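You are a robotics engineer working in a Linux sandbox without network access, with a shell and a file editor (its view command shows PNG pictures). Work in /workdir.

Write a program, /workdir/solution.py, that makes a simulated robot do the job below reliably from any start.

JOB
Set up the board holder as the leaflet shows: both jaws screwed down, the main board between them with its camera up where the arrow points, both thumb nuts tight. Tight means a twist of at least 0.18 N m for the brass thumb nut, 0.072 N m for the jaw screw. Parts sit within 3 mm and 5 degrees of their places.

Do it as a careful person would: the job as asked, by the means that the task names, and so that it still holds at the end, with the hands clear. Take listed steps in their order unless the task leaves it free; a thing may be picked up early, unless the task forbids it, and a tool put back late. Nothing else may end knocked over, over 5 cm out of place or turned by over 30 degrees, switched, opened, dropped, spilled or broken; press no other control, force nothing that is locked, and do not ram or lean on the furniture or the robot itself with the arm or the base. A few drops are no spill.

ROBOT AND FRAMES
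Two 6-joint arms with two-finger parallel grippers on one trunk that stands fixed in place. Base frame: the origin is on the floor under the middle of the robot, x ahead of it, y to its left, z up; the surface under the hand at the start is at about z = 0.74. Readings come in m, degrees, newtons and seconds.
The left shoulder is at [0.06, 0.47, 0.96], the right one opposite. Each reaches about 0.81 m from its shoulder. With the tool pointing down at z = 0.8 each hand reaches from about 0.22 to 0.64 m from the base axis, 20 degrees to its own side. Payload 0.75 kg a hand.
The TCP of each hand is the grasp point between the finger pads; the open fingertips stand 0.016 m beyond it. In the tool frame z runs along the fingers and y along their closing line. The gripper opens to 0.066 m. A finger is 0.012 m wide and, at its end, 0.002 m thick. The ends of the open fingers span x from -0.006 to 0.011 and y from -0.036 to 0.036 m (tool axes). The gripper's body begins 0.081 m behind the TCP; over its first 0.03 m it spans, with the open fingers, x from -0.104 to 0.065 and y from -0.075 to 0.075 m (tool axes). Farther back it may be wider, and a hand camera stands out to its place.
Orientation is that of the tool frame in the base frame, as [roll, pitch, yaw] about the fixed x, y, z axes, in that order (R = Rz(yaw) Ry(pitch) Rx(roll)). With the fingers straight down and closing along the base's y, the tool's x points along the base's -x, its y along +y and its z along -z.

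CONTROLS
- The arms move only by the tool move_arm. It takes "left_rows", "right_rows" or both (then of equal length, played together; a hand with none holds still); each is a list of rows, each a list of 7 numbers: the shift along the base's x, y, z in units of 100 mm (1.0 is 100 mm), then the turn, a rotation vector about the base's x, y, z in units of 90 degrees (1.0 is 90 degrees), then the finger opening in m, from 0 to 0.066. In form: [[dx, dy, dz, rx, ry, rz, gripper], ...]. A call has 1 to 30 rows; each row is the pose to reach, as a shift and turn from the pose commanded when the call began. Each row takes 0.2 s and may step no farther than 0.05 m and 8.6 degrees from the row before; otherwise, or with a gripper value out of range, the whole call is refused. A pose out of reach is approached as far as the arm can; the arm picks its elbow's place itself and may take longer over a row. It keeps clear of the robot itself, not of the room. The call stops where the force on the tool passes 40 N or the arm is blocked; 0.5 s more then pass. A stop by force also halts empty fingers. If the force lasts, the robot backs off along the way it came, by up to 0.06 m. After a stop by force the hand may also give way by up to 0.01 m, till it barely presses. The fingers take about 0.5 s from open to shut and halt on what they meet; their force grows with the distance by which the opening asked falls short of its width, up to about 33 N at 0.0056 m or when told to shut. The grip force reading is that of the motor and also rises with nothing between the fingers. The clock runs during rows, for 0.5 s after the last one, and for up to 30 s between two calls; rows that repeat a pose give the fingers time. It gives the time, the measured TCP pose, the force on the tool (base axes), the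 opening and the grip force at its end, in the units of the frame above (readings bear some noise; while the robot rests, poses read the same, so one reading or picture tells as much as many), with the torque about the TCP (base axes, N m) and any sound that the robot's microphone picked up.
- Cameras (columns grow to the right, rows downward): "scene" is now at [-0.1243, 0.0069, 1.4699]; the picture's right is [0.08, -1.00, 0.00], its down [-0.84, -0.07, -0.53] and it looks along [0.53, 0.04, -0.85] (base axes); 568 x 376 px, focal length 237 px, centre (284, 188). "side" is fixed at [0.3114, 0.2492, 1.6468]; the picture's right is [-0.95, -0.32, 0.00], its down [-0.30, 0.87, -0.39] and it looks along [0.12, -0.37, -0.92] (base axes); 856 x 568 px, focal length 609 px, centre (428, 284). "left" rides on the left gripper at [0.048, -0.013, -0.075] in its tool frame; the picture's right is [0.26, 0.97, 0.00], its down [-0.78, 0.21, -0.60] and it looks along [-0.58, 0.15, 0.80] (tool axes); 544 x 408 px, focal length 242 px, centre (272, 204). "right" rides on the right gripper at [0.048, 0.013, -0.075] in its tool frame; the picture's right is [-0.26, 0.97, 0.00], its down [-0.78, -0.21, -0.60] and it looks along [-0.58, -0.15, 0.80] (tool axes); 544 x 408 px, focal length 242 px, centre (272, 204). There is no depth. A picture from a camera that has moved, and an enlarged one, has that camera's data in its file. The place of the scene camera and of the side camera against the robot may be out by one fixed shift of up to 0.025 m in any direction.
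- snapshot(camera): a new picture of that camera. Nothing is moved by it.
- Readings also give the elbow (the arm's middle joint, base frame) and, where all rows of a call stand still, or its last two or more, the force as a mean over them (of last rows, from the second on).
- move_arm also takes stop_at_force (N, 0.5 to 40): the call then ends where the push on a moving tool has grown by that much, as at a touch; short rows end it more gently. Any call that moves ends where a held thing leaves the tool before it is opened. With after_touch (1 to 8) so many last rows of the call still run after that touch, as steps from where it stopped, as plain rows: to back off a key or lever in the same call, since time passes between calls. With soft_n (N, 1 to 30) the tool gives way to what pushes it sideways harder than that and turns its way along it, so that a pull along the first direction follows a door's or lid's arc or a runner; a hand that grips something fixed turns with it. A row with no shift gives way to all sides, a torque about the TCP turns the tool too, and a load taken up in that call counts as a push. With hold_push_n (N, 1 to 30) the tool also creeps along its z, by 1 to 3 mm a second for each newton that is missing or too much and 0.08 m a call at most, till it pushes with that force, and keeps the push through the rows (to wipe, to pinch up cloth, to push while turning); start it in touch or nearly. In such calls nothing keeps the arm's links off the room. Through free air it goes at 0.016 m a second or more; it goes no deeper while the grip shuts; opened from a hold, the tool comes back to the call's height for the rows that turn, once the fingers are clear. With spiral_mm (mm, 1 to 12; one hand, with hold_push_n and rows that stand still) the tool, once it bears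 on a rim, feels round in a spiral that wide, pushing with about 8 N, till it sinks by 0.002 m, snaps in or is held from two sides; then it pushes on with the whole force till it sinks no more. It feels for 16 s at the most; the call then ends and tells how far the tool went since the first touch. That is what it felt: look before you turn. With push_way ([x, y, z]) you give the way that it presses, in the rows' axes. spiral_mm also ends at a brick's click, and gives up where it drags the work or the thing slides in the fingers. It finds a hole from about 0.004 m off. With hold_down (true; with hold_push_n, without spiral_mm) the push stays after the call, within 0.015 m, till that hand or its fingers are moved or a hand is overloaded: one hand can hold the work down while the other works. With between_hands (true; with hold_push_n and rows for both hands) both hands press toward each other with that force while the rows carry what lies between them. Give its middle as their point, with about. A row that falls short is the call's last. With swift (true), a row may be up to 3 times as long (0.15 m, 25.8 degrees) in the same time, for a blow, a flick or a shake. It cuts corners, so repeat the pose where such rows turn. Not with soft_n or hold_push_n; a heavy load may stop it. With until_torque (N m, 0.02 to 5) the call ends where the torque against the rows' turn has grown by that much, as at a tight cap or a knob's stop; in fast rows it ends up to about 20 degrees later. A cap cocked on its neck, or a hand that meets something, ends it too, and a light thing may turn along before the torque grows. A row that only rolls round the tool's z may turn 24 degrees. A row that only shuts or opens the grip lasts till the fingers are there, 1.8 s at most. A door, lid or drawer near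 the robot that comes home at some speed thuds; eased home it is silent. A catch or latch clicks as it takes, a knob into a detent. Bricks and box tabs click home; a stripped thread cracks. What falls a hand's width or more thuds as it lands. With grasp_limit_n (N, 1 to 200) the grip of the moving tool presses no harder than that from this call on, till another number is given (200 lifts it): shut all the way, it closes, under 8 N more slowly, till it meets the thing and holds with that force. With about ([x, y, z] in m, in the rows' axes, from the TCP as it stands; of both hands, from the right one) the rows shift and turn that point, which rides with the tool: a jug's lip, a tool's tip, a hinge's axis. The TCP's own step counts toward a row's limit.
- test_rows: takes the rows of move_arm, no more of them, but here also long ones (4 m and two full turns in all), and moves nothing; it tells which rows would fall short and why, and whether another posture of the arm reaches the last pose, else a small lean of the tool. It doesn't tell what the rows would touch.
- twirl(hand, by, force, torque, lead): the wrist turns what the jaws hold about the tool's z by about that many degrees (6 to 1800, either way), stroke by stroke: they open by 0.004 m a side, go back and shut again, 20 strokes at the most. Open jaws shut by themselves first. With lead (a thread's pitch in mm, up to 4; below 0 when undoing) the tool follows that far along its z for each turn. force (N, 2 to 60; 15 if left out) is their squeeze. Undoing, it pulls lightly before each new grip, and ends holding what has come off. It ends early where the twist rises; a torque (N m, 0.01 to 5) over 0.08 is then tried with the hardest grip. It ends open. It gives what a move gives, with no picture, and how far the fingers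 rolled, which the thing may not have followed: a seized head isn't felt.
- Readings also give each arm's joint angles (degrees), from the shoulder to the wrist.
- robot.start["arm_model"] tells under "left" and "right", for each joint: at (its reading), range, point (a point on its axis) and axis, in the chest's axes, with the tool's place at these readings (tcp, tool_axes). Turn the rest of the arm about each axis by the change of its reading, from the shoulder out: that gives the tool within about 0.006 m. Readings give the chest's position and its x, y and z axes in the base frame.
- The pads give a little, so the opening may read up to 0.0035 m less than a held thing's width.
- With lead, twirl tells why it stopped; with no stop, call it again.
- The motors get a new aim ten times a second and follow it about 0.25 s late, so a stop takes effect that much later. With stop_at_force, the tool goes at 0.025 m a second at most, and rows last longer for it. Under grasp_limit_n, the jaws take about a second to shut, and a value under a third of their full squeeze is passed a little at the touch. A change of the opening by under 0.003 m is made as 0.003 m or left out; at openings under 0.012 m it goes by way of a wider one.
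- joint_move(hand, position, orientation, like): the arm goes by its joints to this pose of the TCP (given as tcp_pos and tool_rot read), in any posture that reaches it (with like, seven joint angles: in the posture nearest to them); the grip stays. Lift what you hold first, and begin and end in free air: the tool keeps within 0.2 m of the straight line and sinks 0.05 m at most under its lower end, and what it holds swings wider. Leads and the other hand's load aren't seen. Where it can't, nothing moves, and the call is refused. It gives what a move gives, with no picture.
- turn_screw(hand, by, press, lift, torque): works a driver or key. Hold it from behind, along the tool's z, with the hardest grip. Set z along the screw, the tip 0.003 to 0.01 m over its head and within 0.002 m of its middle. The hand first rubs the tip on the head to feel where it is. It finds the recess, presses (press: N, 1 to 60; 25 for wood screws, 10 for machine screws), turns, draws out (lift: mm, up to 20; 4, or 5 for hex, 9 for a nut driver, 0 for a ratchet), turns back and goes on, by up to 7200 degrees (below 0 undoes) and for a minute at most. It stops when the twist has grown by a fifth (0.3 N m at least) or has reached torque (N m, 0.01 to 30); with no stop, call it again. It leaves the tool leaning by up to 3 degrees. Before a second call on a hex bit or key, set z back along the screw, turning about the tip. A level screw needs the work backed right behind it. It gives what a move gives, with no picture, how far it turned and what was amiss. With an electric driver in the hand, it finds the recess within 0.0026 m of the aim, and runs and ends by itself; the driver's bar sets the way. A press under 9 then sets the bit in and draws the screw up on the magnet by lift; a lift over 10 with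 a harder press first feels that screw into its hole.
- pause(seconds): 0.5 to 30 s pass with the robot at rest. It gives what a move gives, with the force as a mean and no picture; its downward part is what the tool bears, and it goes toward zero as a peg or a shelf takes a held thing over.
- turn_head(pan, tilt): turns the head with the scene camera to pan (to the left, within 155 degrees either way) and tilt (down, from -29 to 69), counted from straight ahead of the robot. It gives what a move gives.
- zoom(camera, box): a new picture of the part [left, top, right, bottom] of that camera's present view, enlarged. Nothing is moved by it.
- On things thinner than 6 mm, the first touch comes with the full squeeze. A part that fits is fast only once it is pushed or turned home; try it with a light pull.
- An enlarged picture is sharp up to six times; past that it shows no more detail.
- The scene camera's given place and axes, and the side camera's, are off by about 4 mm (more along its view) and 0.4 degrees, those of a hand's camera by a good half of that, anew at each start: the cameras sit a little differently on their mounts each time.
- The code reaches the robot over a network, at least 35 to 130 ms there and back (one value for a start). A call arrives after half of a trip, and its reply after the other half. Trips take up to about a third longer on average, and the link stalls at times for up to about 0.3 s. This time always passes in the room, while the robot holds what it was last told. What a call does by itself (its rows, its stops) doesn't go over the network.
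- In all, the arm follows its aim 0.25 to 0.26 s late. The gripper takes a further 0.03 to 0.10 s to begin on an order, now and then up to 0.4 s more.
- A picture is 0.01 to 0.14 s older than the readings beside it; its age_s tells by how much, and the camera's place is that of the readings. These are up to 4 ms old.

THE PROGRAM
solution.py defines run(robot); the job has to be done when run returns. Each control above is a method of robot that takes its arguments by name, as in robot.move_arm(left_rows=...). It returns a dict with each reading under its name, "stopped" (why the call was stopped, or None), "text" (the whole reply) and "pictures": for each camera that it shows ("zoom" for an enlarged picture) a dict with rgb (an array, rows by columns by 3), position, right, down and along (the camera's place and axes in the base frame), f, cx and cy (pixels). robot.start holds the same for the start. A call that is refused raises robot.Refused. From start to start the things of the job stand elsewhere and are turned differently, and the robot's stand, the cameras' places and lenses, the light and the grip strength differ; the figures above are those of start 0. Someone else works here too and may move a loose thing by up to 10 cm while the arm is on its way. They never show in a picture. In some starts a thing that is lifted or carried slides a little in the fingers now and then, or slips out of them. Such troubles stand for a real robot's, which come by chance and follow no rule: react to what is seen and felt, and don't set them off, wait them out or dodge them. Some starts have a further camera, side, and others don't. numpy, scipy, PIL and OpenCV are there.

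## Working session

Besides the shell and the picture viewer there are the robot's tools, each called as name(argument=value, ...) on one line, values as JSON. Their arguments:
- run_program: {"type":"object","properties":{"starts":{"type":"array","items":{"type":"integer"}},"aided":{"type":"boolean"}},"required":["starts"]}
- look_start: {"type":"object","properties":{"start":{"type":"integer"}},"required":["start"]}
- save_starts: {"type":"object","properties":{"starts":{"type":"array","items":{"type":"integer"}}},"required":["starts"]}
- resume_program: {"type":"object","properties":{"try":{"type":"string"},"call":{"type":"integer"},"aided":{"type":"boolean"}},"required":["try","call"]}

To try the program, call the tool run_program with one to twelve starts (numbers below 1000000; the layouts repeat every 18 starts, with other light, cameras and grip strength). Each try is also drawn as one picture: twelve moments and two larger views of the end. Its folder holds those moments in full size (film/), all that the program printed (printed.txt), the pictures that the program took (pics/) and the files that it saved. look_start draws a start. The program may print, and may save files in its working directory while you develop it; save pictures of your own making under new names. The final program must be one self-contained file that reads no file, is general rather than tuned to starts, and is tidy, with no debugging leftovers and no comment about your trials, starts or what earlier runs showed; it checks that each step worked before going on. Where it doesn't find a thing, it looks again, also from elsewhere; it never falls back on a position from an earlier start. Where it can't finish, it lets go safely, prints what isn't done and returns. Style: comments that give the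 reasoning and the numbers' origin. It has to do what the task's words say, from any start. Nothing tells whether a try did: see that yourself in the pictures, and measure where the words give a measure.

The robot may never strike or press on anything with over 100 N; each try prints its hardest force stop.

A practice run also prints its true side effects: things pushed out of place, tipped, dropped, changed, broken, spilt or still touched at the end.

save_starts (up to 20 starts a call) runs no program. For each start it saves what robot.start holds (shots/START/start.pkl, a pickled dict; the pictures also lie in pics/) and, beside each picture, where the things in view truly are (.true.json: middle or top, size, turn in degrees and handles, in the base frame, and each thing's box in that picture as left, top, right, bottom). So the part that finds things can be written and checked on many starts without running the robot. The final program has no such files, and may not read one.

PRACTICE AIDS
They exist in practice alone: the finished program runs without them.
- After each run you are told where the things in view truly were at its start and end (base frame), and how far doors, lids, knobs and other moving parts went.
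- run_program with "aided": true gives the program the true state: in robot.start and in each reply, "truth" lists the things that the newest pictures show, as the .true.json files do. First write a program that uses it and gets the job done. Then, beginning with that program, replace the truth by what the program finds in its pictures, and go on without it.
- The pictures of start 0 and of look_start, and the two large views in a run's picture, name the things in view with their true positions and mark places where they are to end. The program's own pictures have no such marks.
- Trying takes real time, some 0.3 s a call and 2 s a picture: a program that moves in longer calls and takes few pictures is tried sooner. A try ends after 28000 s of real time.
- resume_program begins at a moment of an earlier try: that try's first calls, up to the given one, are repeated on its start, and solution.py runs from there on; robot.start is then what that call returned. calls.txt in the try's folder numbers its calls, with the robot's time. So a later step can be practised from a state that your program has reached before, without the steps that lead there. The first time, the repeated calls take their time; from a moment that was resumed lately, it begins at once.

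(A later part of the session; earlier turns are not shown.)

```bash
cd /workdir; cat src/b_edges.py src/c_parts.py
```

```text
# ----------------------------------------------------------------------------------------------
# Pictures, and fitting the edges of a known shape to them
# ----------------------------------------------------------------------------------------------

ANY, DARK, LIGHT, BLUE, GREEN, WARM, BARE = range(7)   # what an edge has on its inner side


def tints(rgb):
    """How strongly each kind shows; ratios, so that shade and brightness hardly count."""
    r, g, b = rgb[..., 0], rgb[..., 1], rgb[..., 2]
    total = r + g + b + 20
    light, blue, green = 0.5 * np.log(total), (b - r) / total, (2 * g - r - b) / total
    return np.stack([0 * total, -light, light, blue, green, -blue, -green], -1)


class View:
    """A picture with its camera. Points are given in the camera's axes (right, down, along)."""

    def __init__(self, picture):
        self.rgb = cv2.GaussianBlur(picture["rgb"].astype(np.float32), (0, 0), 0.7)
        self.f, self.c = picture["f"], np.array([picture["cx"], picture["cy"]], float)
        axes = np.array([picture[k] for k in ("right", "down", "along")]).T
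        self.told = frame(Rotation.from_matrix(axes).as_matrix(), np.array(picture["position"]) * 1000)
        self.size = np.array(self.rgb.shape[1::-1])
        self.blockers = []   # (solid, its pose in the camera, margin): what is known to be in the way
        self.arm = None

    @property
    def camera(self):
        return self.arm.pose @ self.arm.eye if self.arm else self.told

    def pixel(self, P):
        return self.c + self.f * P[..., :2] / np.maximum(P[..., 2:], 1.0)

    def ray(self, uv):
        xy = (np.asarray(uv, float) - self.c) / self.f
        return np.concatenate([xy, np.ones_like(xy[..., :1])], -1)

    def colour(self, uv):
        uv = (uv - 0.5).astype(np.float32)
        return cv2.remap(self.rgb, uv[..., 0], uv[..., 1], cv2.INTER_LINEAR, borderMode=cv2.BORDER_REPLICATE)

    def shows(self, P, others=()):
        uv = self.pixel(P)
        ok = (P[:, 2] > 10) & (uv > 4).all(1) & (uv < self.size - 4).all(1)
        for solid, pose, margin in [*self.blockers, *others]:
            back = inv(pose)
            ok[ok] = ~solid.hides(back[:3, 3], carry(back, P[ok]), margin)
        return ok


class Shape:
    """Edge samples of a part. Each has a place, a tangent, a way out of the part and a kind, and
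    counts where its first face looks toward the eye and (for an outline) its second looks away."""

    def __init__(self, spacing=2.0, rough=0.25):
        self.spacing, self.rough = spacing, rough   # between samples; how far edges may stray
        self.rows, self.posts, self.solids, self.table = [], [], [], None

    def add(self, P, tangent, out, kind, front=UP, back=(0, 0, 0)):
        parts = [np.broadcast_to(np.asarray(v, float), P.shape) for v in (P, tangent, out, front, back)]
        self.rows.append(np.c_[np.hstack(parts), np.full(len(P), kind)])
        self.table = None

    def line(self, a, b, out, kind, front=UP, back=(0, 0, 0), n=None):
        a, b = np.asarray(a, float), np.asarray(b, float)
        n = n or max(2, round(norm(b - a) / self.spacing))
        self.add(a + np.outer((np.arange(n) + 1) / (n + 1), b - a), unit(b - a), out, kind, front, back)

    def patch(self, xy, z, kind):
        """A flat mark, its corners given anticlockwise."""
        P = np.c_[np.asarray(xy, float), np.full(len(xy), float(z))]
        for a, b in zip(P, np.roll(P, -1, 0)):
            self.line(a, b, np.cross(unit(b - a), UP), kind)

    def circle(self, x, y, z, r, kind, n=16, front=UP):
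        out = ring(0, 0, 0, 1, n)
        self.add(out * r + (x, y, z), np.cross(UP, out), out, kind, front)

    def rim(self, z, r, face, kind, crease=None, n=24):
        """Where a round part's side meets its top (face 1) or its underside (face -1)."""
        out, end = ring(0, 0, 0, 1, n), UP * face
        P, along = out * r + UP * z, np.cross(UP, out)
        self.add(P, along, out + end, kind, end, out)
        self.add(P, along, out + end, kind, out, end)
        if crease is not None:
            self.add(P, along, out, crease, unit(out - 0.15 * end))

    def box(self, xs, ys, zs, kind, crease=ANY, inset=0.0, foot=True):
        """An upright box: its outline, and with crease the top's edges over the sides in view."""
        self.solids.append(Solid(corners(xs, ys, zs)))
        xy = np.array([[xs[0], ys[0], 0], [xs[1], ys[0], 0], [xs[1], ys[1], 0], [xs[0], ys[1], 0]], float)
        low, high = UP * zs[0], UP * zs[1]
        for a, b in zip(xy, np.roll(xy, -1, 0)):
            along = unit(b - a)
            out, p, q = np.cross(along, UP), a + along * inset, b - along * inset
            self.line(p + high, q + high, out, kind, UP, out)
            if foot:
                self.line(p + low, q + low, out - UP, kind, out)
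            if crease is not None:
                self.line(p + high, q + high, out, crease, unit(out - 0.15 * UP))
            if zs[1] - zs[0] > 8 and not inset:
                self.line(b + low, b + high, out + along, kind, out, along)
                self.line(b + low, b + high, out + along, kind, along, out)

    def post(self, x, y, r, z0, z1, kind, n=5, solid=True):
        """An upright cylinder, whose flanks depend on where it is seen from."""
        self.posts.append((x, y, r, np.linspace(z0, z1, n + 2)[1:-1], kind))
        if solid:
            self.solids.append(Solid(np.r_[ring(x, y, z0, r), ring(x, y, z1, r)]))

    def samples(self, eye):
        if self.table is None:
            self.table = np.vstack(self.rows) if self.rows else np.zeros((0, 16))
        S = self.table
        look = unit(eye - S[:, :3])
        S = S[((S[:, 9:12] * look).sum(1) > 0.02) & ((S[:, 12:15] * look).sum(1) <= 0)]
        rows = [S[:, [0, 1, 2, 3, 4, 5, 6, 7, 8, 15]]]
        for x, y, r, zs, kind in self.posts:
            to = (eye - (x, y, 0)) * (1, 1, 0)
            c = r / max(norm(to), 1e-6)
            for side in (-1, 1) if c < 0.5 else ():
                out = unit(to) * c + side * np.cross(UP, unit(to)) * np.sqrt(1 - c * c)
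                rows.append([[x + r * out[0], y + r * out[1], z, *UP, *out, kind] for z in zs])
        S = np.vstack(rows)
        for solid in self.solids:
            S = S[~solid.hides(eye, S[:, :3], -0.35)]
        return S


def find_edges(view, shape, pose, reach, others=()):
    """For each sample in view, the three best edges within reach pixels across it."""
    S = shape.samples(inv(pose)[:3, 3])
    S = S[view.shows(carry(pose, S[:, :3]), others)]
    if len(S) < 6:
        return None
    uv = view.pixel(carry(pose, S[:, :3]))
    along = unit(view.pixel(carry(pose, S[:, :3] + 0.1 * S[:, 3:6])) - uv)
    across = np.c_[along[:, 1], -along[:, 0]]
    outward = view.pixel(carry(pose, S[:, :3] + 0.1 * S[:, 6:9])) - uv
    across *= np.where((across * outward).sum(1) < 0, -1, 1)[:, None]
    s = np.arange(-reach - 3, reach + 3.01, 0.5)
    line = uv[:, None] + s[:, None] * across[:, None]
    colours = sum(view.colour(line + k * along[:, None]) for k in (-1, 0, 1)) / 3
    step = norm(colours[:, 8:-4] - colours[:, 4:-8], axis=2)
    kind = S[:, 9].astype(int)
    tint = tints(colours)[np.arange(len(S)), :, kind]
    fall = tint[:, 1:-11] - tint[:, 11:-1]
    fitting = np.where(kind[:, None] == ANY, 1.0, np.clip(fall / 0.12, 0, 1))
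    left, mid, right = step[:, :-2], step[:, 1:-1], step[:, 2:]
    score = np.where((mid > left) & (mid >= right) & (mid > 7), np.sqrt(mid) * fitting[:, 1:-1], 0)
    place = s[7:-7] + 0.25 * (left - right) / np.minimum(left - 2 * mid + right, -1e-6)
    best = np.argsort(-score, 1)[:, :3]
    score, place = np.take_along_axis(score, best, 1), np.take_along_axis(place, best, 1)
    place[(score < 0.45 * score[:, :1]) | (score < 1.5)] = 1e3
    return S, across, (across * uv).sum(1)[:, None] + place


def misfit(view, pose, found):
    """How far each sample lies from its nearest edge, and how a nudge of the pose changes that."""
    S, across, edges = found
    P = carry(pose, S[:, :3])
    off = edges - (across * view.pixel(P)).sum(1)[:, None]
    off = off[np.arange(len(S)), np.abs(off).argmin(1)]
    G = view.f / P[:, 2:] * np.c_[across, -(across * P[:, :2]).sum(1) / P[:, 2]]
    return off, np.c_[G, np.cross(P - pose[:3, 3], G)]


class Fit:
    """A part's pose in a camera, the information of that pose, and the share of edges that agree."""

    def __init__(self, pose, info=np.zeros((6, 6)), share=0.0, count=0):
        self.pose, self.info, self.share, self.count = pose, info, share, count


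def fit(view, shape, pose, reaches=(10, 5, 3, 2), prior=None, others=()):
    """Pulls the shape onto the picture's edges. The prior is a pose and its information."""
    mean, firm = prior or (pose, spread(30, 0.5))
    grain = max(1.0, shape.rough * view.f / norm(pose[:3, 3]))   # in pixels
    for reach in np.maximum(reaches, 2 * grain).round():
        found = find_edges(view, shape, pose, reach, others)
        if found is None:
            return Fit(pose)
        for width in np.maximum(1.5 * grain, reach * np.array([1.3, 1.0, 0.8, 0.6])):
            off, J = misfit(view, pose, found)
            # Neighbouring samples err together, so each counts for less than its own scatter says.
            weight = np.clip(1 - (off / width) ** 2, 0, 1) ** 2 / max(0.8 * grain, width / 6) ** 2
            info = J.T @ (J * weight[:, None])
            pose = nudge(pose, np.linalg.solve(info + firm, J.T @ (weight * off) + firm @ gap(mean, pose)))
    agree = np.abs(misfit(view, pose, found)[0]) < grain
    return Fit(pose, info, agree.mean(), int(agree.sum()))


def spread(mm, turn, R=np.eye(3)):
    """The information of a pose that is uncertain by so much along and about the axes of R."""
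    B = np.kron(np.eye(2), R)
    return B @ np.diag(1 / np.r_[np.broadcast_to(mm, 3), np.broadcast_to(turn, 3)] ** 2) @ B.T


def seek(view, shape, pose, span, prior=None, others=(), tries=3):
    """Fits a shape that may lie up to span pixels from where it is expected."""
    small = cv2.GaussianBlur(tints(view.rgb).astype(np.float32), (0, 0), 2.5)
    gy, gx = np.gradient(small, axis=(0, 1))
    steps = np.arange(-span, span + 1, 3.0)
    moves = np.stack(np.meshgrid(steps, steps), -1).reshape(-1, 2)
    guesses = []
    for roll in rad([-4, 0, 4]):
        turned = nudge(pose, np.r_[0, 0, 0, unit(pose[:3, 3]) * roll])
        found = find_edges(view, shape, turned, 2, others)
        if found is None:
            continue
        S, across = found[0][::2], found[1][::2]
        uv = view.pixel(carry(turned, S[:, :3]))
        at = np.clip((uv + moves[:, None]).astype(int), 0, view.size - 1)
        kind = S[:, 9].astype(int)
        pick = (at[..., 1], at[..., 0], np.where(kind == ANY, LIGHT, kind))
        fall = -(gx[pick] * across[:, 0] + gy[pick] * across[:, 1])
        score = np.clip(np.where(kind == ANY, 0.5 * np.abs(fall), fall), -0.005, 0.025).sum(1)
        for _ in range(tries):
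            k, middle = score.argmax(), uv.mean(0)
            swing = np.cross(unit(view.ray(middle)), unit(view.ray(middle + moves[k])))
            guesses.append((score[k], frame(exp(swing)) @ turned))
            score[norm(moves - moves[k], axis=1) < 9] = -1e9
    guesses.sort(key=lambda g: -g[0])
    fits = [fit(view, shape, g, (12, 8, 5, 3, 2), prior, others) for _, g in guesses[:tries + 2]]
    return max(fits, key=lambda f: f.count, default=Fit(pose))
# ----------------------------------------------------------------------------------------------
# The parts and the gripper, measured in close-ups. Each part stands on its own z = 0.
# ----------------------------------------------------------------------------------------------

TABLE = 740.0                  # height of the bench, from the task
PLATE, JAW_HIGH = 13.8, 12.0   # top of the holder's plate; thickness of a jaw
STUD_X, STUD_TOP, HOLE_X = 60.0, 41.0, 88.0
JAW_X = 69.0                   # a seated jaw's middle; its holes lie 9 inward and 19 outward of that
DECK = PLATE + JAW_HIGH        # what the board, the nuts and the screws' heads come to lie on
BRACKET = 4.0                  # height of the jaws' brackets
NUT_R, NUT_HIGH = 14.0, 13.0
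SHANK, HEAD, SHANK_R, HEAD_R = 18.0, 4.0, 2.5, 4.5
BLOCK_HIGH, BLOCK_X, BLOCK_SEAT = 14.0, 18.0, 4.0   # the screws' tips stand 4 up in their block
TIP = np.array([2.5, 0.0, 16.0])   # midway between the fingertips, in the tool frame


def holder_shape():
    """The bolted base, with x along its arrow."""
    s = Shape()
    s.solids.append(Solid(corners((-104, 104), (-45, 45), (0, PLATE))))
    for k in (1, -1):
        side, end = np.array([0, k, 0]), np.array([k, 0, 0])
        # The plate's far edge counts only from over 33 degrees up; lower, the rail hides it.
        for y, z, *edge in ((44.9, PLATE, side, DARK, unit(UP + 0.65 * side), side),
                            (44.9, 0, side - UP, DARK, side), (36.65, 17.8, side, LIGHT),
                            (32.4, 17.8, -side, LIGHT, UP, -side)):
            s.line((-97, k * y, z), (97, k * y, z), *edge, n=50)
        for y0, y1 in ((-45, -14), (14, 45)):
            s.line((k * 103.9, y0, PLATE), (k * 103.9, y1, PLATE), end, DARK, UP, end)
            s.line((k * 103.9, y0, 0), (k * 103.9, y1, 0), end - UP, DARK, end)
        s.solids.append(Solid(corners((-100, 100), (k * 32, k * 36.6), (PLATE, 17.8))))
        s.circle(k * HOLE_X, 0, PLATE, 2.72, DARK)
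        s.post(k * STUD_X, 0, 3, PLATE + 2, STUD_TOP - 2, LIGHT, 8)
        s.circle(k * STUD_X, 0, STUD_TOP, 2, ANY, 10)
        s.box(sorted((k * 103, k * 126)), (-12, 12), (0, 3), DARK, crease=None, foot=False, inset=2)
        s.circle(k * 116, 0, 6.4, 4.55, LIGHT)
    s.patch([(-13.6, -4.6), (0, -4.6), (0, -11), (13.85, 0), (0, 11), (0, 4.6), (-13.6, 4.6)], 14.1, WARM)
    s.patch([(82, -44.5), (98.7, -40.9), (82, -37.3)], 14.1, WARM)
    return s


def jaw_shape():
    """A jaw, with x from its brackets toward its screw hole."""
    s = Shape(1.5)
    s.box((-29, 29), (-30, 30), (0, JAW_HIGH), BLUE)
    s.circle(STUD_X - JAW_X, 0, JAW_HIGH, 3.5, DARK, 20)
    s.circle(HOLE_X - JAW_X, 0, JAW_HIGH, 2.9, DARK, 20)
    for k in (1, -1):
        s.solids.append(Solid(corners((-26.5, -15), (k * 15.5, k * 27), (JAW_HIGH, JAW_HIGH + BRACKET))))
    return s


def board_shape():
    """The main board, with x toward its camera: the sheet, two shields, camera, chip and socket."""
    s = Shape(1.5)
    s.box((-50, 50), (-22, 22), (0, 1), GREEN, crease=None, inset=3)
    for xs, ys, top, kind in (((-30, -8), (-16, 16), 2.4, BARE), ((-4, 14), (-1, 17), 2.4, BARE),
                              ((22, 38), (-8, 8), 4.2, DARK), ((-3, 9), (-17, -6), 1.8, DARK),
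                              ((-41, -35), (-12, 12), 1.5, DARK)):
        s.box(xs, ys, (1, top), kind, crease=None, foot=kind == DARK)
    return s


def nut_shape():
    s = Shape(rough=0.5)
    # The knurl's ribs reach the full radius; the rims average 0.35 less.
    s.rim(NUT_HIGH, NUT_R - 0.35, 1, WARM, ANY, 56)
    s.rim(0, NUT_R - 0.35, -1, WARM, None, 56)
    s.post(0, 0, NUT_R - 0.1, 0, NUT_HIGH, WARM, 6)
    s.circle(0, 0, NUT_HIGH, 3.28, DARK, 24)
    return s


def screw_shape():
    """A screw, standing on its tip. Bright steel mirrors its surroundings, so any edge counts."""
    s = Shape()
    s.post(0, 0, SHANK_R, 0.5, SHANK, ANY, 16)
    s.post(0, 0, HEAD_R, SHANK, SHANK + HEAD - 1, ANY, 4)
    s.rim(SHANK, HEAD_R, -1, ANY, None, 20)
    s.rim(SHANK + HEAD - 0.5, HEAD_R - 0.3, 1, ANY, None, 20)
    s.rim(0.3, SHANK_R - 0.2, -1, ANY, None, 12)
    return s


def block_shape():
    s = Shape(1.5)
    s.box((-35, 35), (-14, 14), (0, BLOCK_HIGH), LIGHT, foot=False)
    return s


def finger_corners(k, opening, z):
    """Section of a finger at z, down to 26 behind its tip. The pads toe in by 5.8 degrees."""
    t = (TIP[2] - z) / 26
    xs, ys = (-2.5 - 9.45 * t, 7.5 + 4.65 * t), opening / 2 + np.array([-0.2 + 2.65 * t, 1.5 + 12.55 * t])
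    return np.array([[xs[i], k * ys[j], z] for i, j in ((0, 0), (1, 0), (1, 1), (0, 1))])


def fingers_shape(opening):
    s = Shape()
    for k in (1, -1):
        tip, root = finger_corners(k, opening, TIP[2]), finger_corners(k, opening, -10)
        faces = unit(np.cross(np.roll(tip, -1, 0) - tip, root - tip))
        faces *= np.sign(((tip - np.r_[tip, root].mean(0)) * faces).sum(1))[:, None]
        for i in range(4):
            a, b = faces[i], faces[i - 1]
            s.line(tip[i], root[i], a + b, DARK, a, b, n=24)
            s.line(tip[i], root[i], a + b, DARK, b, a, n=24)
            s.line(tip[i], tip[(i + 1) % 4], UP + a, DARK, a, UP, n=3 if i % 2 else 10)
        s.solids.append(Solid(np.r_[tip, root]))
    return s


@functools.lru_cache(None)
def gripper(opening):
    """Fingers with their roots, rail, motor and the two camera housings, in the tool frame."""
    solids = []
    for k in (1, -1):
        ys = k * (opening / 2 + np.array([4.5, 25]))
        solids.append(Solid(np.r_[finger_corners(k, opening, TIP[2]), finger_corners(k, opening, -28)]))
        solids.append(Solid(np.r_[finger_corners(k, opening, -26), corners((-28, 27), ys, (-36, -50)),
                                  corners((-20, 20), ys, (-72,))]))
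    return solids + [Solid(corners(*box)) for box in (
        ((-24, 24), (-75, 75), (-98, -72)), ((-32, 32), (-30, 30), (-200, -98)),
        ((45, 65), (-24, 24), (-90, -68)), ((-104, -50), (-24, 24), (-125, -81)))]


HOLDER, JAW, BOARD, NUT, SCREW, BLOCK = (make() for make in (
    holder_shape, jaw_shape, board_shape, nut_shape, screw_shape, block_shape))
```

```bash
cd /workdir; cat src/d_arm.py src/e_bench.py
```

```text
# ----------------------------------------------------------------------------------------------
# An arm: where its hand truly is, and how to get it somewhere in spite of the joints' friction
# ----------------------------------------------------------------------------------------------

JOINTS = [0, 1, 3, 4, 5, 6]   # of the seven readings, the third belongs to no joint
OPEN = 66.0
WRIST = np.array([0.0, 0.0, -200.0])   # where the wrist's axes meet, in the tool frame
STRAIGHTEST = 12.0                     # degrees of bend that the elbow always keeps


def short(value, enough, scale):
    """A cost that grows with the square of what a value lacks."""
    return (max(0.0, enough - value) / scale) ** 2


def posture(heading, lean):
    """Tool axes for fingers that lean from straight down toward the heading and close across it."""
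    return exp(UP * heading) @ exp([0, -lean, 0]) @ np.diag([-1.0, 1.0, -1.0])


def between(A, B, mm=30.0, degrees=7.0):
    """Poses along the straight way from A to B, without A."""
    d = gap(B, A)
    n = int(np.ceil(max(norm(d[:3]) / mm, deg(norm(d[3:])) / degrees, 1e-6)))
    return [nudge(A, d * (k + 1) / n) for k in range(n)]


class Arm:
    """The readings come from the motors and miss the true hand by some mm and degrees. A Kalman
    filter learns that from each picture of the holder. Its state: six joint offsets, the shoulder's
    mounting, the hand's mounting, and a remainder that holds only near the present posture."""

    PRIOR = np.r_[rad([2.0] * 6), 15, 15, 3, rad([0.7, 0.7, 1.5]), [2.0] * 3, rad([0.4] * 3),
                  0.5, 0.5, 0.8, rad([0.15] * 3)]

    def __init__(self, bench, side):
        self.bench, self.side, self.sign, start = bench, side, 1 if side == "left" else -1, bench.robot.start
        model, chest = start["arm_model"][side], np.array(start["chest position"])
        self.zero = rad(np.array(model["at"])[JOINTS])
        self.limits = rad(np.array(model["range"])[JOINTS])
        self.points = (np.array(model["point"])[JOINTS] + chest) * 1000
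        self.axes = unit(np.array(model["axis"])[JOINTS])
        self.end = frame(Rotation.from_matrix(np.array(model["tool_axes"]).T).as_matrix(),
                         (np.array(model["tcp"]) + chest) * 1000)
        self.shoulder = self.points[1]
        self.upper, self.fore = norm(self.points[2] - self.shoulder), norm(carry(self.end, WRIST) - self.points[2])
        self.crank = np.arccos(unit(self.points[2] - self.shoulder)[2]) - self.zero[1]   # of the upper arm
        self.x, self.P = np.zeros(24), np.diag(self.PRIOR ** 2)
        self.grip, self.held, self.q = OPEN, None, None
        self.read(start)
        self.goal, self.lag = self.q, np.zeros(6)   # the angles last asked for; the aim's lead on them
        self.commanded = posture(yaw_of(self.told) + np.pi, 0)   # the hands begin straight down
        self.lens = View(start["pictures"][side])
        self.eye = self.told_eye = inv(self.told) @ self.lens.told   # the camera in the tool frame

    def chain(self, q):
        T, axes, points = np.eye(4), [], []
        for axis, point, angle in zip(self.axes, self.points, q - self.zero):
            axes.append(T[:3, :3] @ axis)
            points.append(T[:3, :3] @ point + T[:3, 3])
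            R = exp(axis * angle)
            T = T @ frame(R, point - R @ point)
        T = T @ self.end
        return T, np.c_[np.cross(axes, T[:3, 3] - points), axes].T

    def truly(self, q):
        T, J = self.chain(q + self.x[:6])
        return nudge(self.mount @ T @ self.hand, self.x[18:]), J

    def outline(self, T):
        """The joint angles for T in closed form, elbow up and wrist bent down; None if too far."""
        T = inv(self.mount) @ nudge(T, -self.x[18:]) @ inv(self.hand)
        x, y, z = carry(T, WRIST) - self.shoulder
        cosine = (x * x + y * y + z * z - self.upper ** 2 - self.fore ** 2) / (2 * self.upper * self.fore)
        if abs(cosine) > np.cos(rad(STRAIGHTEST)):
            return None
        waist, bend = np.arctan2(y, x), np.arccos(cosine)
        rise = np.arctan2(np.hypot(x, y), z) - np.arctan2(self.fore * np.sin(bend), self.upper + self.fore * cosine)
        M = (exp(UP * waist) @ exp([0, rise + bend, 0])).T @ T[:3, :3]
        way = self.axes[0, 2]
        return np.array([way * waist, rise - self.crank, bend + self.crank, way * np.arctan2(M[1, 2], M[0, 2]),
                         np.arccos(np.clip(M[2, 2], -1, 1)), way * np.arctan2(M[2, 1], -M[2, 0])]) - self.x[:6]

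    def strain(self, q):
        """What a posture costs: nothing well inside the arm's range, endless beyond it."""
        if q is None:
            return np.inf
        spare = deg(np.minimum(q - self.limits[:, 0], self.limits[:, 1] - q))
        bend, forearm, pitch = deg([q[2] + self.x[2] - self.crank, q[3], q[4]])
        if spare[1] < 1.5 or spare[3:].min() < 6 or pitch < 18 or abs(forearm) > 115:
            return np.inf
        return (short(spare[1], 7, 4) + short(spare[3:].min(), 20, 12) + short(bend, 36, 14)
                + short(pitch, 40, 16) + 0.5 * (forearm / 90) ** 2)

    @staticmethod
    def solve(forward, T, q):
        for _ in range(12):
            F, J = forward(q)
            miss = gap(T, F)
            if norm(miss[:3]) < 0.02 and norm(miss[3:]) < 1e-4:
                break
            step = np.linalg.lstsq(J, miss, rcond=1e-6)[0]
            q = q + step * min(1, 0.2 / np.abs(step).max())
        return q

    def joints(self, T):
        """The joint angles that truly put the hand at T."""
        q = self.outline(T)
        if q is None or (q < self.limits[:, 0] - 0.02).any() or (q > self.limits[:, 1] + 0.02).any():
            raise Trouble("a pose is out of the %s arm's reach" % self.side)
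        return self.solve(self.truly, T, q)

    def read(self, reply):
        side = self.side
        self.width, self.squeeze = reply[side + "_gripper_width"] * 1000, reply[side + "_grasp_force"]
        self.torque = np.array(reply[side + "_wrist_torque"])
        self.take(frame(Rotation.from_euler("xyz", reply[side + "_tool_rot"], degrees=True).as_matrix(),
                        np.array(reply[side + "_tcp_pos"]) * 1000),
                  rad(np.array(reply[side + "_joint angles"])[JOINTS]))

    def take(self, told, angles):
        # The pose is read more finely than the angles are, so the angles are taken from it.
        q = self.solve(self.chain, told, angles)
        if self.q is not None:
            keep = np.exp(-deg(norm(q - self.q)) / 40)
            self.x[18:] *= keep
            self.P[18:] *= keep
            self.P[:, 18:] *= keep
            self.P[18:, 18:] += np.diag(self.PRIOR[18:] ** 2) * (1 - keep ** 2)
        self.told, self.q = told, q
        self.update()

    def update(self):
        self.mount = nudge(shift(*self.shoulder), self.x[6:12]) @ shift(*-self.shoulder)
        self.hand = nudge(np.eye(4), self.x[12:18])
        self.pose = self.truly(self.q)[0]
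        if self.held:
            self.held.pose = self.pose @ self.hold

    def sensitivity(self, point):
        """How the state moves and turns the hand, told about a point."""
        T, J = self.truly(self.q)
        H = np.hstack([J, about(self.shoulder, T[:3, 3]), np.kron(np.eye(2), T[:3, :3]), np.eye(6)])
        return about(T[:3, 3], point) @ H

    def learn(self, seen, place):
        """Takes in the fit of a thing whose place is known."""
        x0 = self.x.copy()
        for _ in range(2):
            camera = self.pose @ self.eye
            turn = np.kron(np.eye(2), camera[:3, :3])
            noise = turn @ np.linalg.inv(seen.info + spread(30, 0.5)) @ turn.T
            H = self.sensitivity(place[:3, 3])
            gain = self.P @ H.T @ np.linalg.inv(H @ self.P @ H.T + noise)
            self.x = x0 + gain @ (gap(place, camera @ seen.pose) + H @ (self.x - x0))
            self.update()
        self.P = self.P - gain @ H @ self.P

    def play(self, q):
        """Friction holds a joint still while its aim moves within this half width, as measured by
        small steps to and fro. The shoulder's grows with the load, that is with the reach."""
        reach = norm((carry(self.chain(q)[0], WRIST) - self.shoulder)[:2])
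        return rad([0.17, 0.00195 * reach, 0.4, 0.05, 0.15, 0.13])

    def send(self, aims, grips, **options):
        """Sends the motors' aims as rows, filled in so that none steps too far. Rows count from
        the commanded pose, which the hand sags from; that sag is kept, turning with the waist."""
        aim, steps = self.goal + self.lag, []
        start = last = frame(self.commanded, self.chain(aim)[0][:3, 3])
        sag, waist = log(self.commanded @ self.chain(aim)[0][:3, :3].T), aim[0]

        def command(q):
            return nudge(self.chain(q)[0], np.r_[0, 0, 0, exp(self.axes[0] * (q[0] - waist)) @ sag])

        for to, grip in zip(aims, np.broadcast_to(self.grip if grips is None else grips, len(aims))):
            d = gap(command(to), last)
            n = int(max(norm(d[:3]) / 45, deg(norm(d[3:])) / 8)) + 1
            steps += [(command(aim + (to - aim) * (k + 1) / n), grip) for k in range(n)]
            aim, last = to, steps[-1][0]
        for k in range(0, len(steps), 30):
            rows = [[*(gap(T, start) / np.repeat([100, np.pi / 2], 3)), grip / 1000] for T, grip in steps[k:k + 30]]
            start, self.grip = steps[k:k + 30][-1]
            reply = self.bench.call("move_arm", **{self.side + "_rows": np.array(rows).tolist()}, **options)
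            self.commanded = (self.told if reply["stopped"] else start)[:3, :3]
            if reply["stopped"]:
                break
        return reply

    def drive(self, angles, grips=None, pressing=False, **options):
        """One call through these joint angles. A joint that turns back has its aim taken across its
        play. In free air the move starts from where the arm is; when pressing, from where it was
        last sent, since what it falls short by is then the push."""
        if not pressing:
            self.goal = self.q
        q, lag, aims = self.goal, self.lag, []
        for to in angles:
            moves = ((to - q) * lag > 0) | (np.abs(to - q) > rad([0.03, 0.08, 0.1, 0.1, 0.1, 0.1]))
            q, lag = np.where(moves, to, q), np.where(moves, np.sign(to - q) * self.play(to), lag)
            aims.append(q + lag)
        reply = self.send(aims, grips, **options)
        self.goal, self.lag = (self.q, 0 * lag) if reply["stopped"] else (q, lag)
        return reply

    def pinch(self, grip, **options):
        """Only the fingers move; such a row lasts till they are there."""
        return self.send([self.goal + self.lag], grip, **options)

    def ease(self):
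        """Takes the push away, so that the hand doesn't spring when it lets go."""
        self.send([self.q], None)
        self.goal, self.lag = self.q, 0 * self.lag

    def follow(self, poses, grips=None, pressing=False, **options):
        return self.drive([self.joints(T) for T in poses], grips, pressing, **options)

    def go(self, *stations, grip=None, pressing=False, **options):
        poses = [self.truly(self.goal)[0] if pressing else self.pose]
        for T in stations:
            poses += between(poses[-1], T)
        return self.follow(poses[1:], grip, pressing, **options)

    def creep(self, T, point):
        """A short step that brings this point of the tool to where T has it. Turns of under half a
        degree are left out, as they only stir the joints."""
        if norm(gap(T, self.pose)[3:]) < rad(0.5):
            T = shift(*(carry(T, point) - carry(self.pose, point))) @ self.pose
        self.go(T)
# ----------------------------------------------------------------------------------------------
# The bench: what lies where, and looking at it
# ----------------------------------------------------------------------------------------------

AGREE = 0.68   # share of a shape's edges that must show; a right fit has 0.75 to 1, a wrong one 0.5


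class Thing:
    def __init__(self, shape, pose):
        self.shape, self.pose = shape, pose

    @property
    def middle(self):
        return carry(self.pose, self.shape.solids[0].middle)


def reaches(view, mm, distance):
    """Shrinking searches, in pixels, that begin with so many mm at this distance."""
    first = max(4.0, mm * view.f / distance)
    return np.geomspace(first, 2, int(np.log2(first)) + 2).round()


def zoom_box(lens, P, size):
    """The box of a picture that holds so many mm round P (camera axes); None for all of it."""
    scale = np.clip(lens.size[1] / lens.f * P[2] / size, 1, 6)
    half = lens.size / scale / 2
    middle = np.clip(lens.pixel(P), half, lens.size - half)
    return np.r_[middle - half, middle + half].round().astype(int).tolist() if scale > 1.15 else None


class Bench:
    def __init__(self, robot):
        self.robot, self.holder = robot, None
        self.fitted, self.loose, self.clutter = [], [], []   # on the holder; to be fetched; in the way
        self.arms = [Arm(self, side) for side in ("left", "right")]
        self.head, self.head_shift = None, np.eye(4)

    @property
    def things(self):
        return [self.holder] * bool(self.holder) + self.fitted + self.loose + self.clutter

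    def call(self, control, **arguments):
        reply = getattr(self.robot, control)(**arguments)
        for arm in self.arms if "left_tcp_pos" in reply else ():
            arm.read(reply)
        return reply

    def shoot(self, camera, box):
        if box is None:
            return View(self.call("snapshot", camera=camera)["pictures"][camera])
        return View(self.call("zoom", camera=camera, box=box)["pictures"]["zoom"])

    def picture(self, arm, point=None, size=0.0):
        """What a hand's camera sees (or without arm, the head's), enlarged round the point."""
        if arm is None:
            P = carry(inv(self.head_shift @ self.head.told), point)
            view = self.shoot("scene", zoom_box(self.head, P, size))
            view.told = self.head_shift @ view.told
            return view
        view = self.shoot(arm.side, None if point is None else
                          zoom_box(arm.lens, carry(inv(arm.pose @ arm.eye), point), size))
        arm.take(view.told @ inv(arm.told_eye), arm.q)   # it may have crept since its last move
        view.arm = arm
        view.blockers = [(solid, inv(arm.eye), 0.8) for solid in gripper(round(arm.width))[:4]]
        return view

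    def hiders(self, view, but):
        back = inv(view.camera)
        return [(solid, back @ thing.pose, 1.2) for thing in [self.holder, *self.fitted, *self.loose]
                if thing and thing is not but for solid in thing.shape.solids]

    def register(self, view, span=0):
        """Fits the holder in a hand's picture and teaches the arm by it. Tells whether it fitted."""
        arm, place = view.arm, self.holder.pose
        guess, hiders = inv(view.camera) @ place, self.hiders(view, self.holder)
        H = np.kron(np.eye(2), view.camera[:3, :3].T) @ arm.sensitivity(place[:3, 3])
        prior = guess, np.linalg.inv(4 * H @ arm.P @ H.T)
        if span:
            seen = seek(view, HOLDER, guess, span, prior, hiders)
        else:
            seen = fit(view, HOLDER, guess, reaches(view, 3.0, 110), prior, hiders)
        good = seen.share > AGREE and seen.count > 50
        if good:
            arm.learn(seen, place)
        return good

    def match(self, view, thing, mm, turn, wide=0.0, axes=np.eye(3), pose=None):
        """Fits a thing that lies within about so many mm and radians, along and about these axes,
        of where it is thought to be; with wide, it is first sought that many mm around."""
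        back = inv(view.camera)
        guess, hiders = back @ (thing.pose if pose is None else pose), self.hiders(view, thing)
        prior, distance = (guess, spread(mm, turn, back[:3, :3] @ axes)), max(guess[2, 3], 60)
        if wide:
            seen = seek(view, thing.shape, guess, min(120, wide * view.f / distance), prior, hiders)
        else:
            seen = fit(view, thing.shape, guess, reaches(view, 1.5 * np.max(mm), distance), prior, hiders)
        seen.place, seen.good = view.camera @ seen.pose, seen.share > AGREE and seen.count > 20
        return seen

    def recognise(self, view, thing, guesses, mm, turn):
        """The best fit from several guesses at a thing's pose."""
        return max((self.match(view, thing, mm, turn, pose=guess) for guess in guesses),
                   key=lambda seen: seen.share * seen.count)
```

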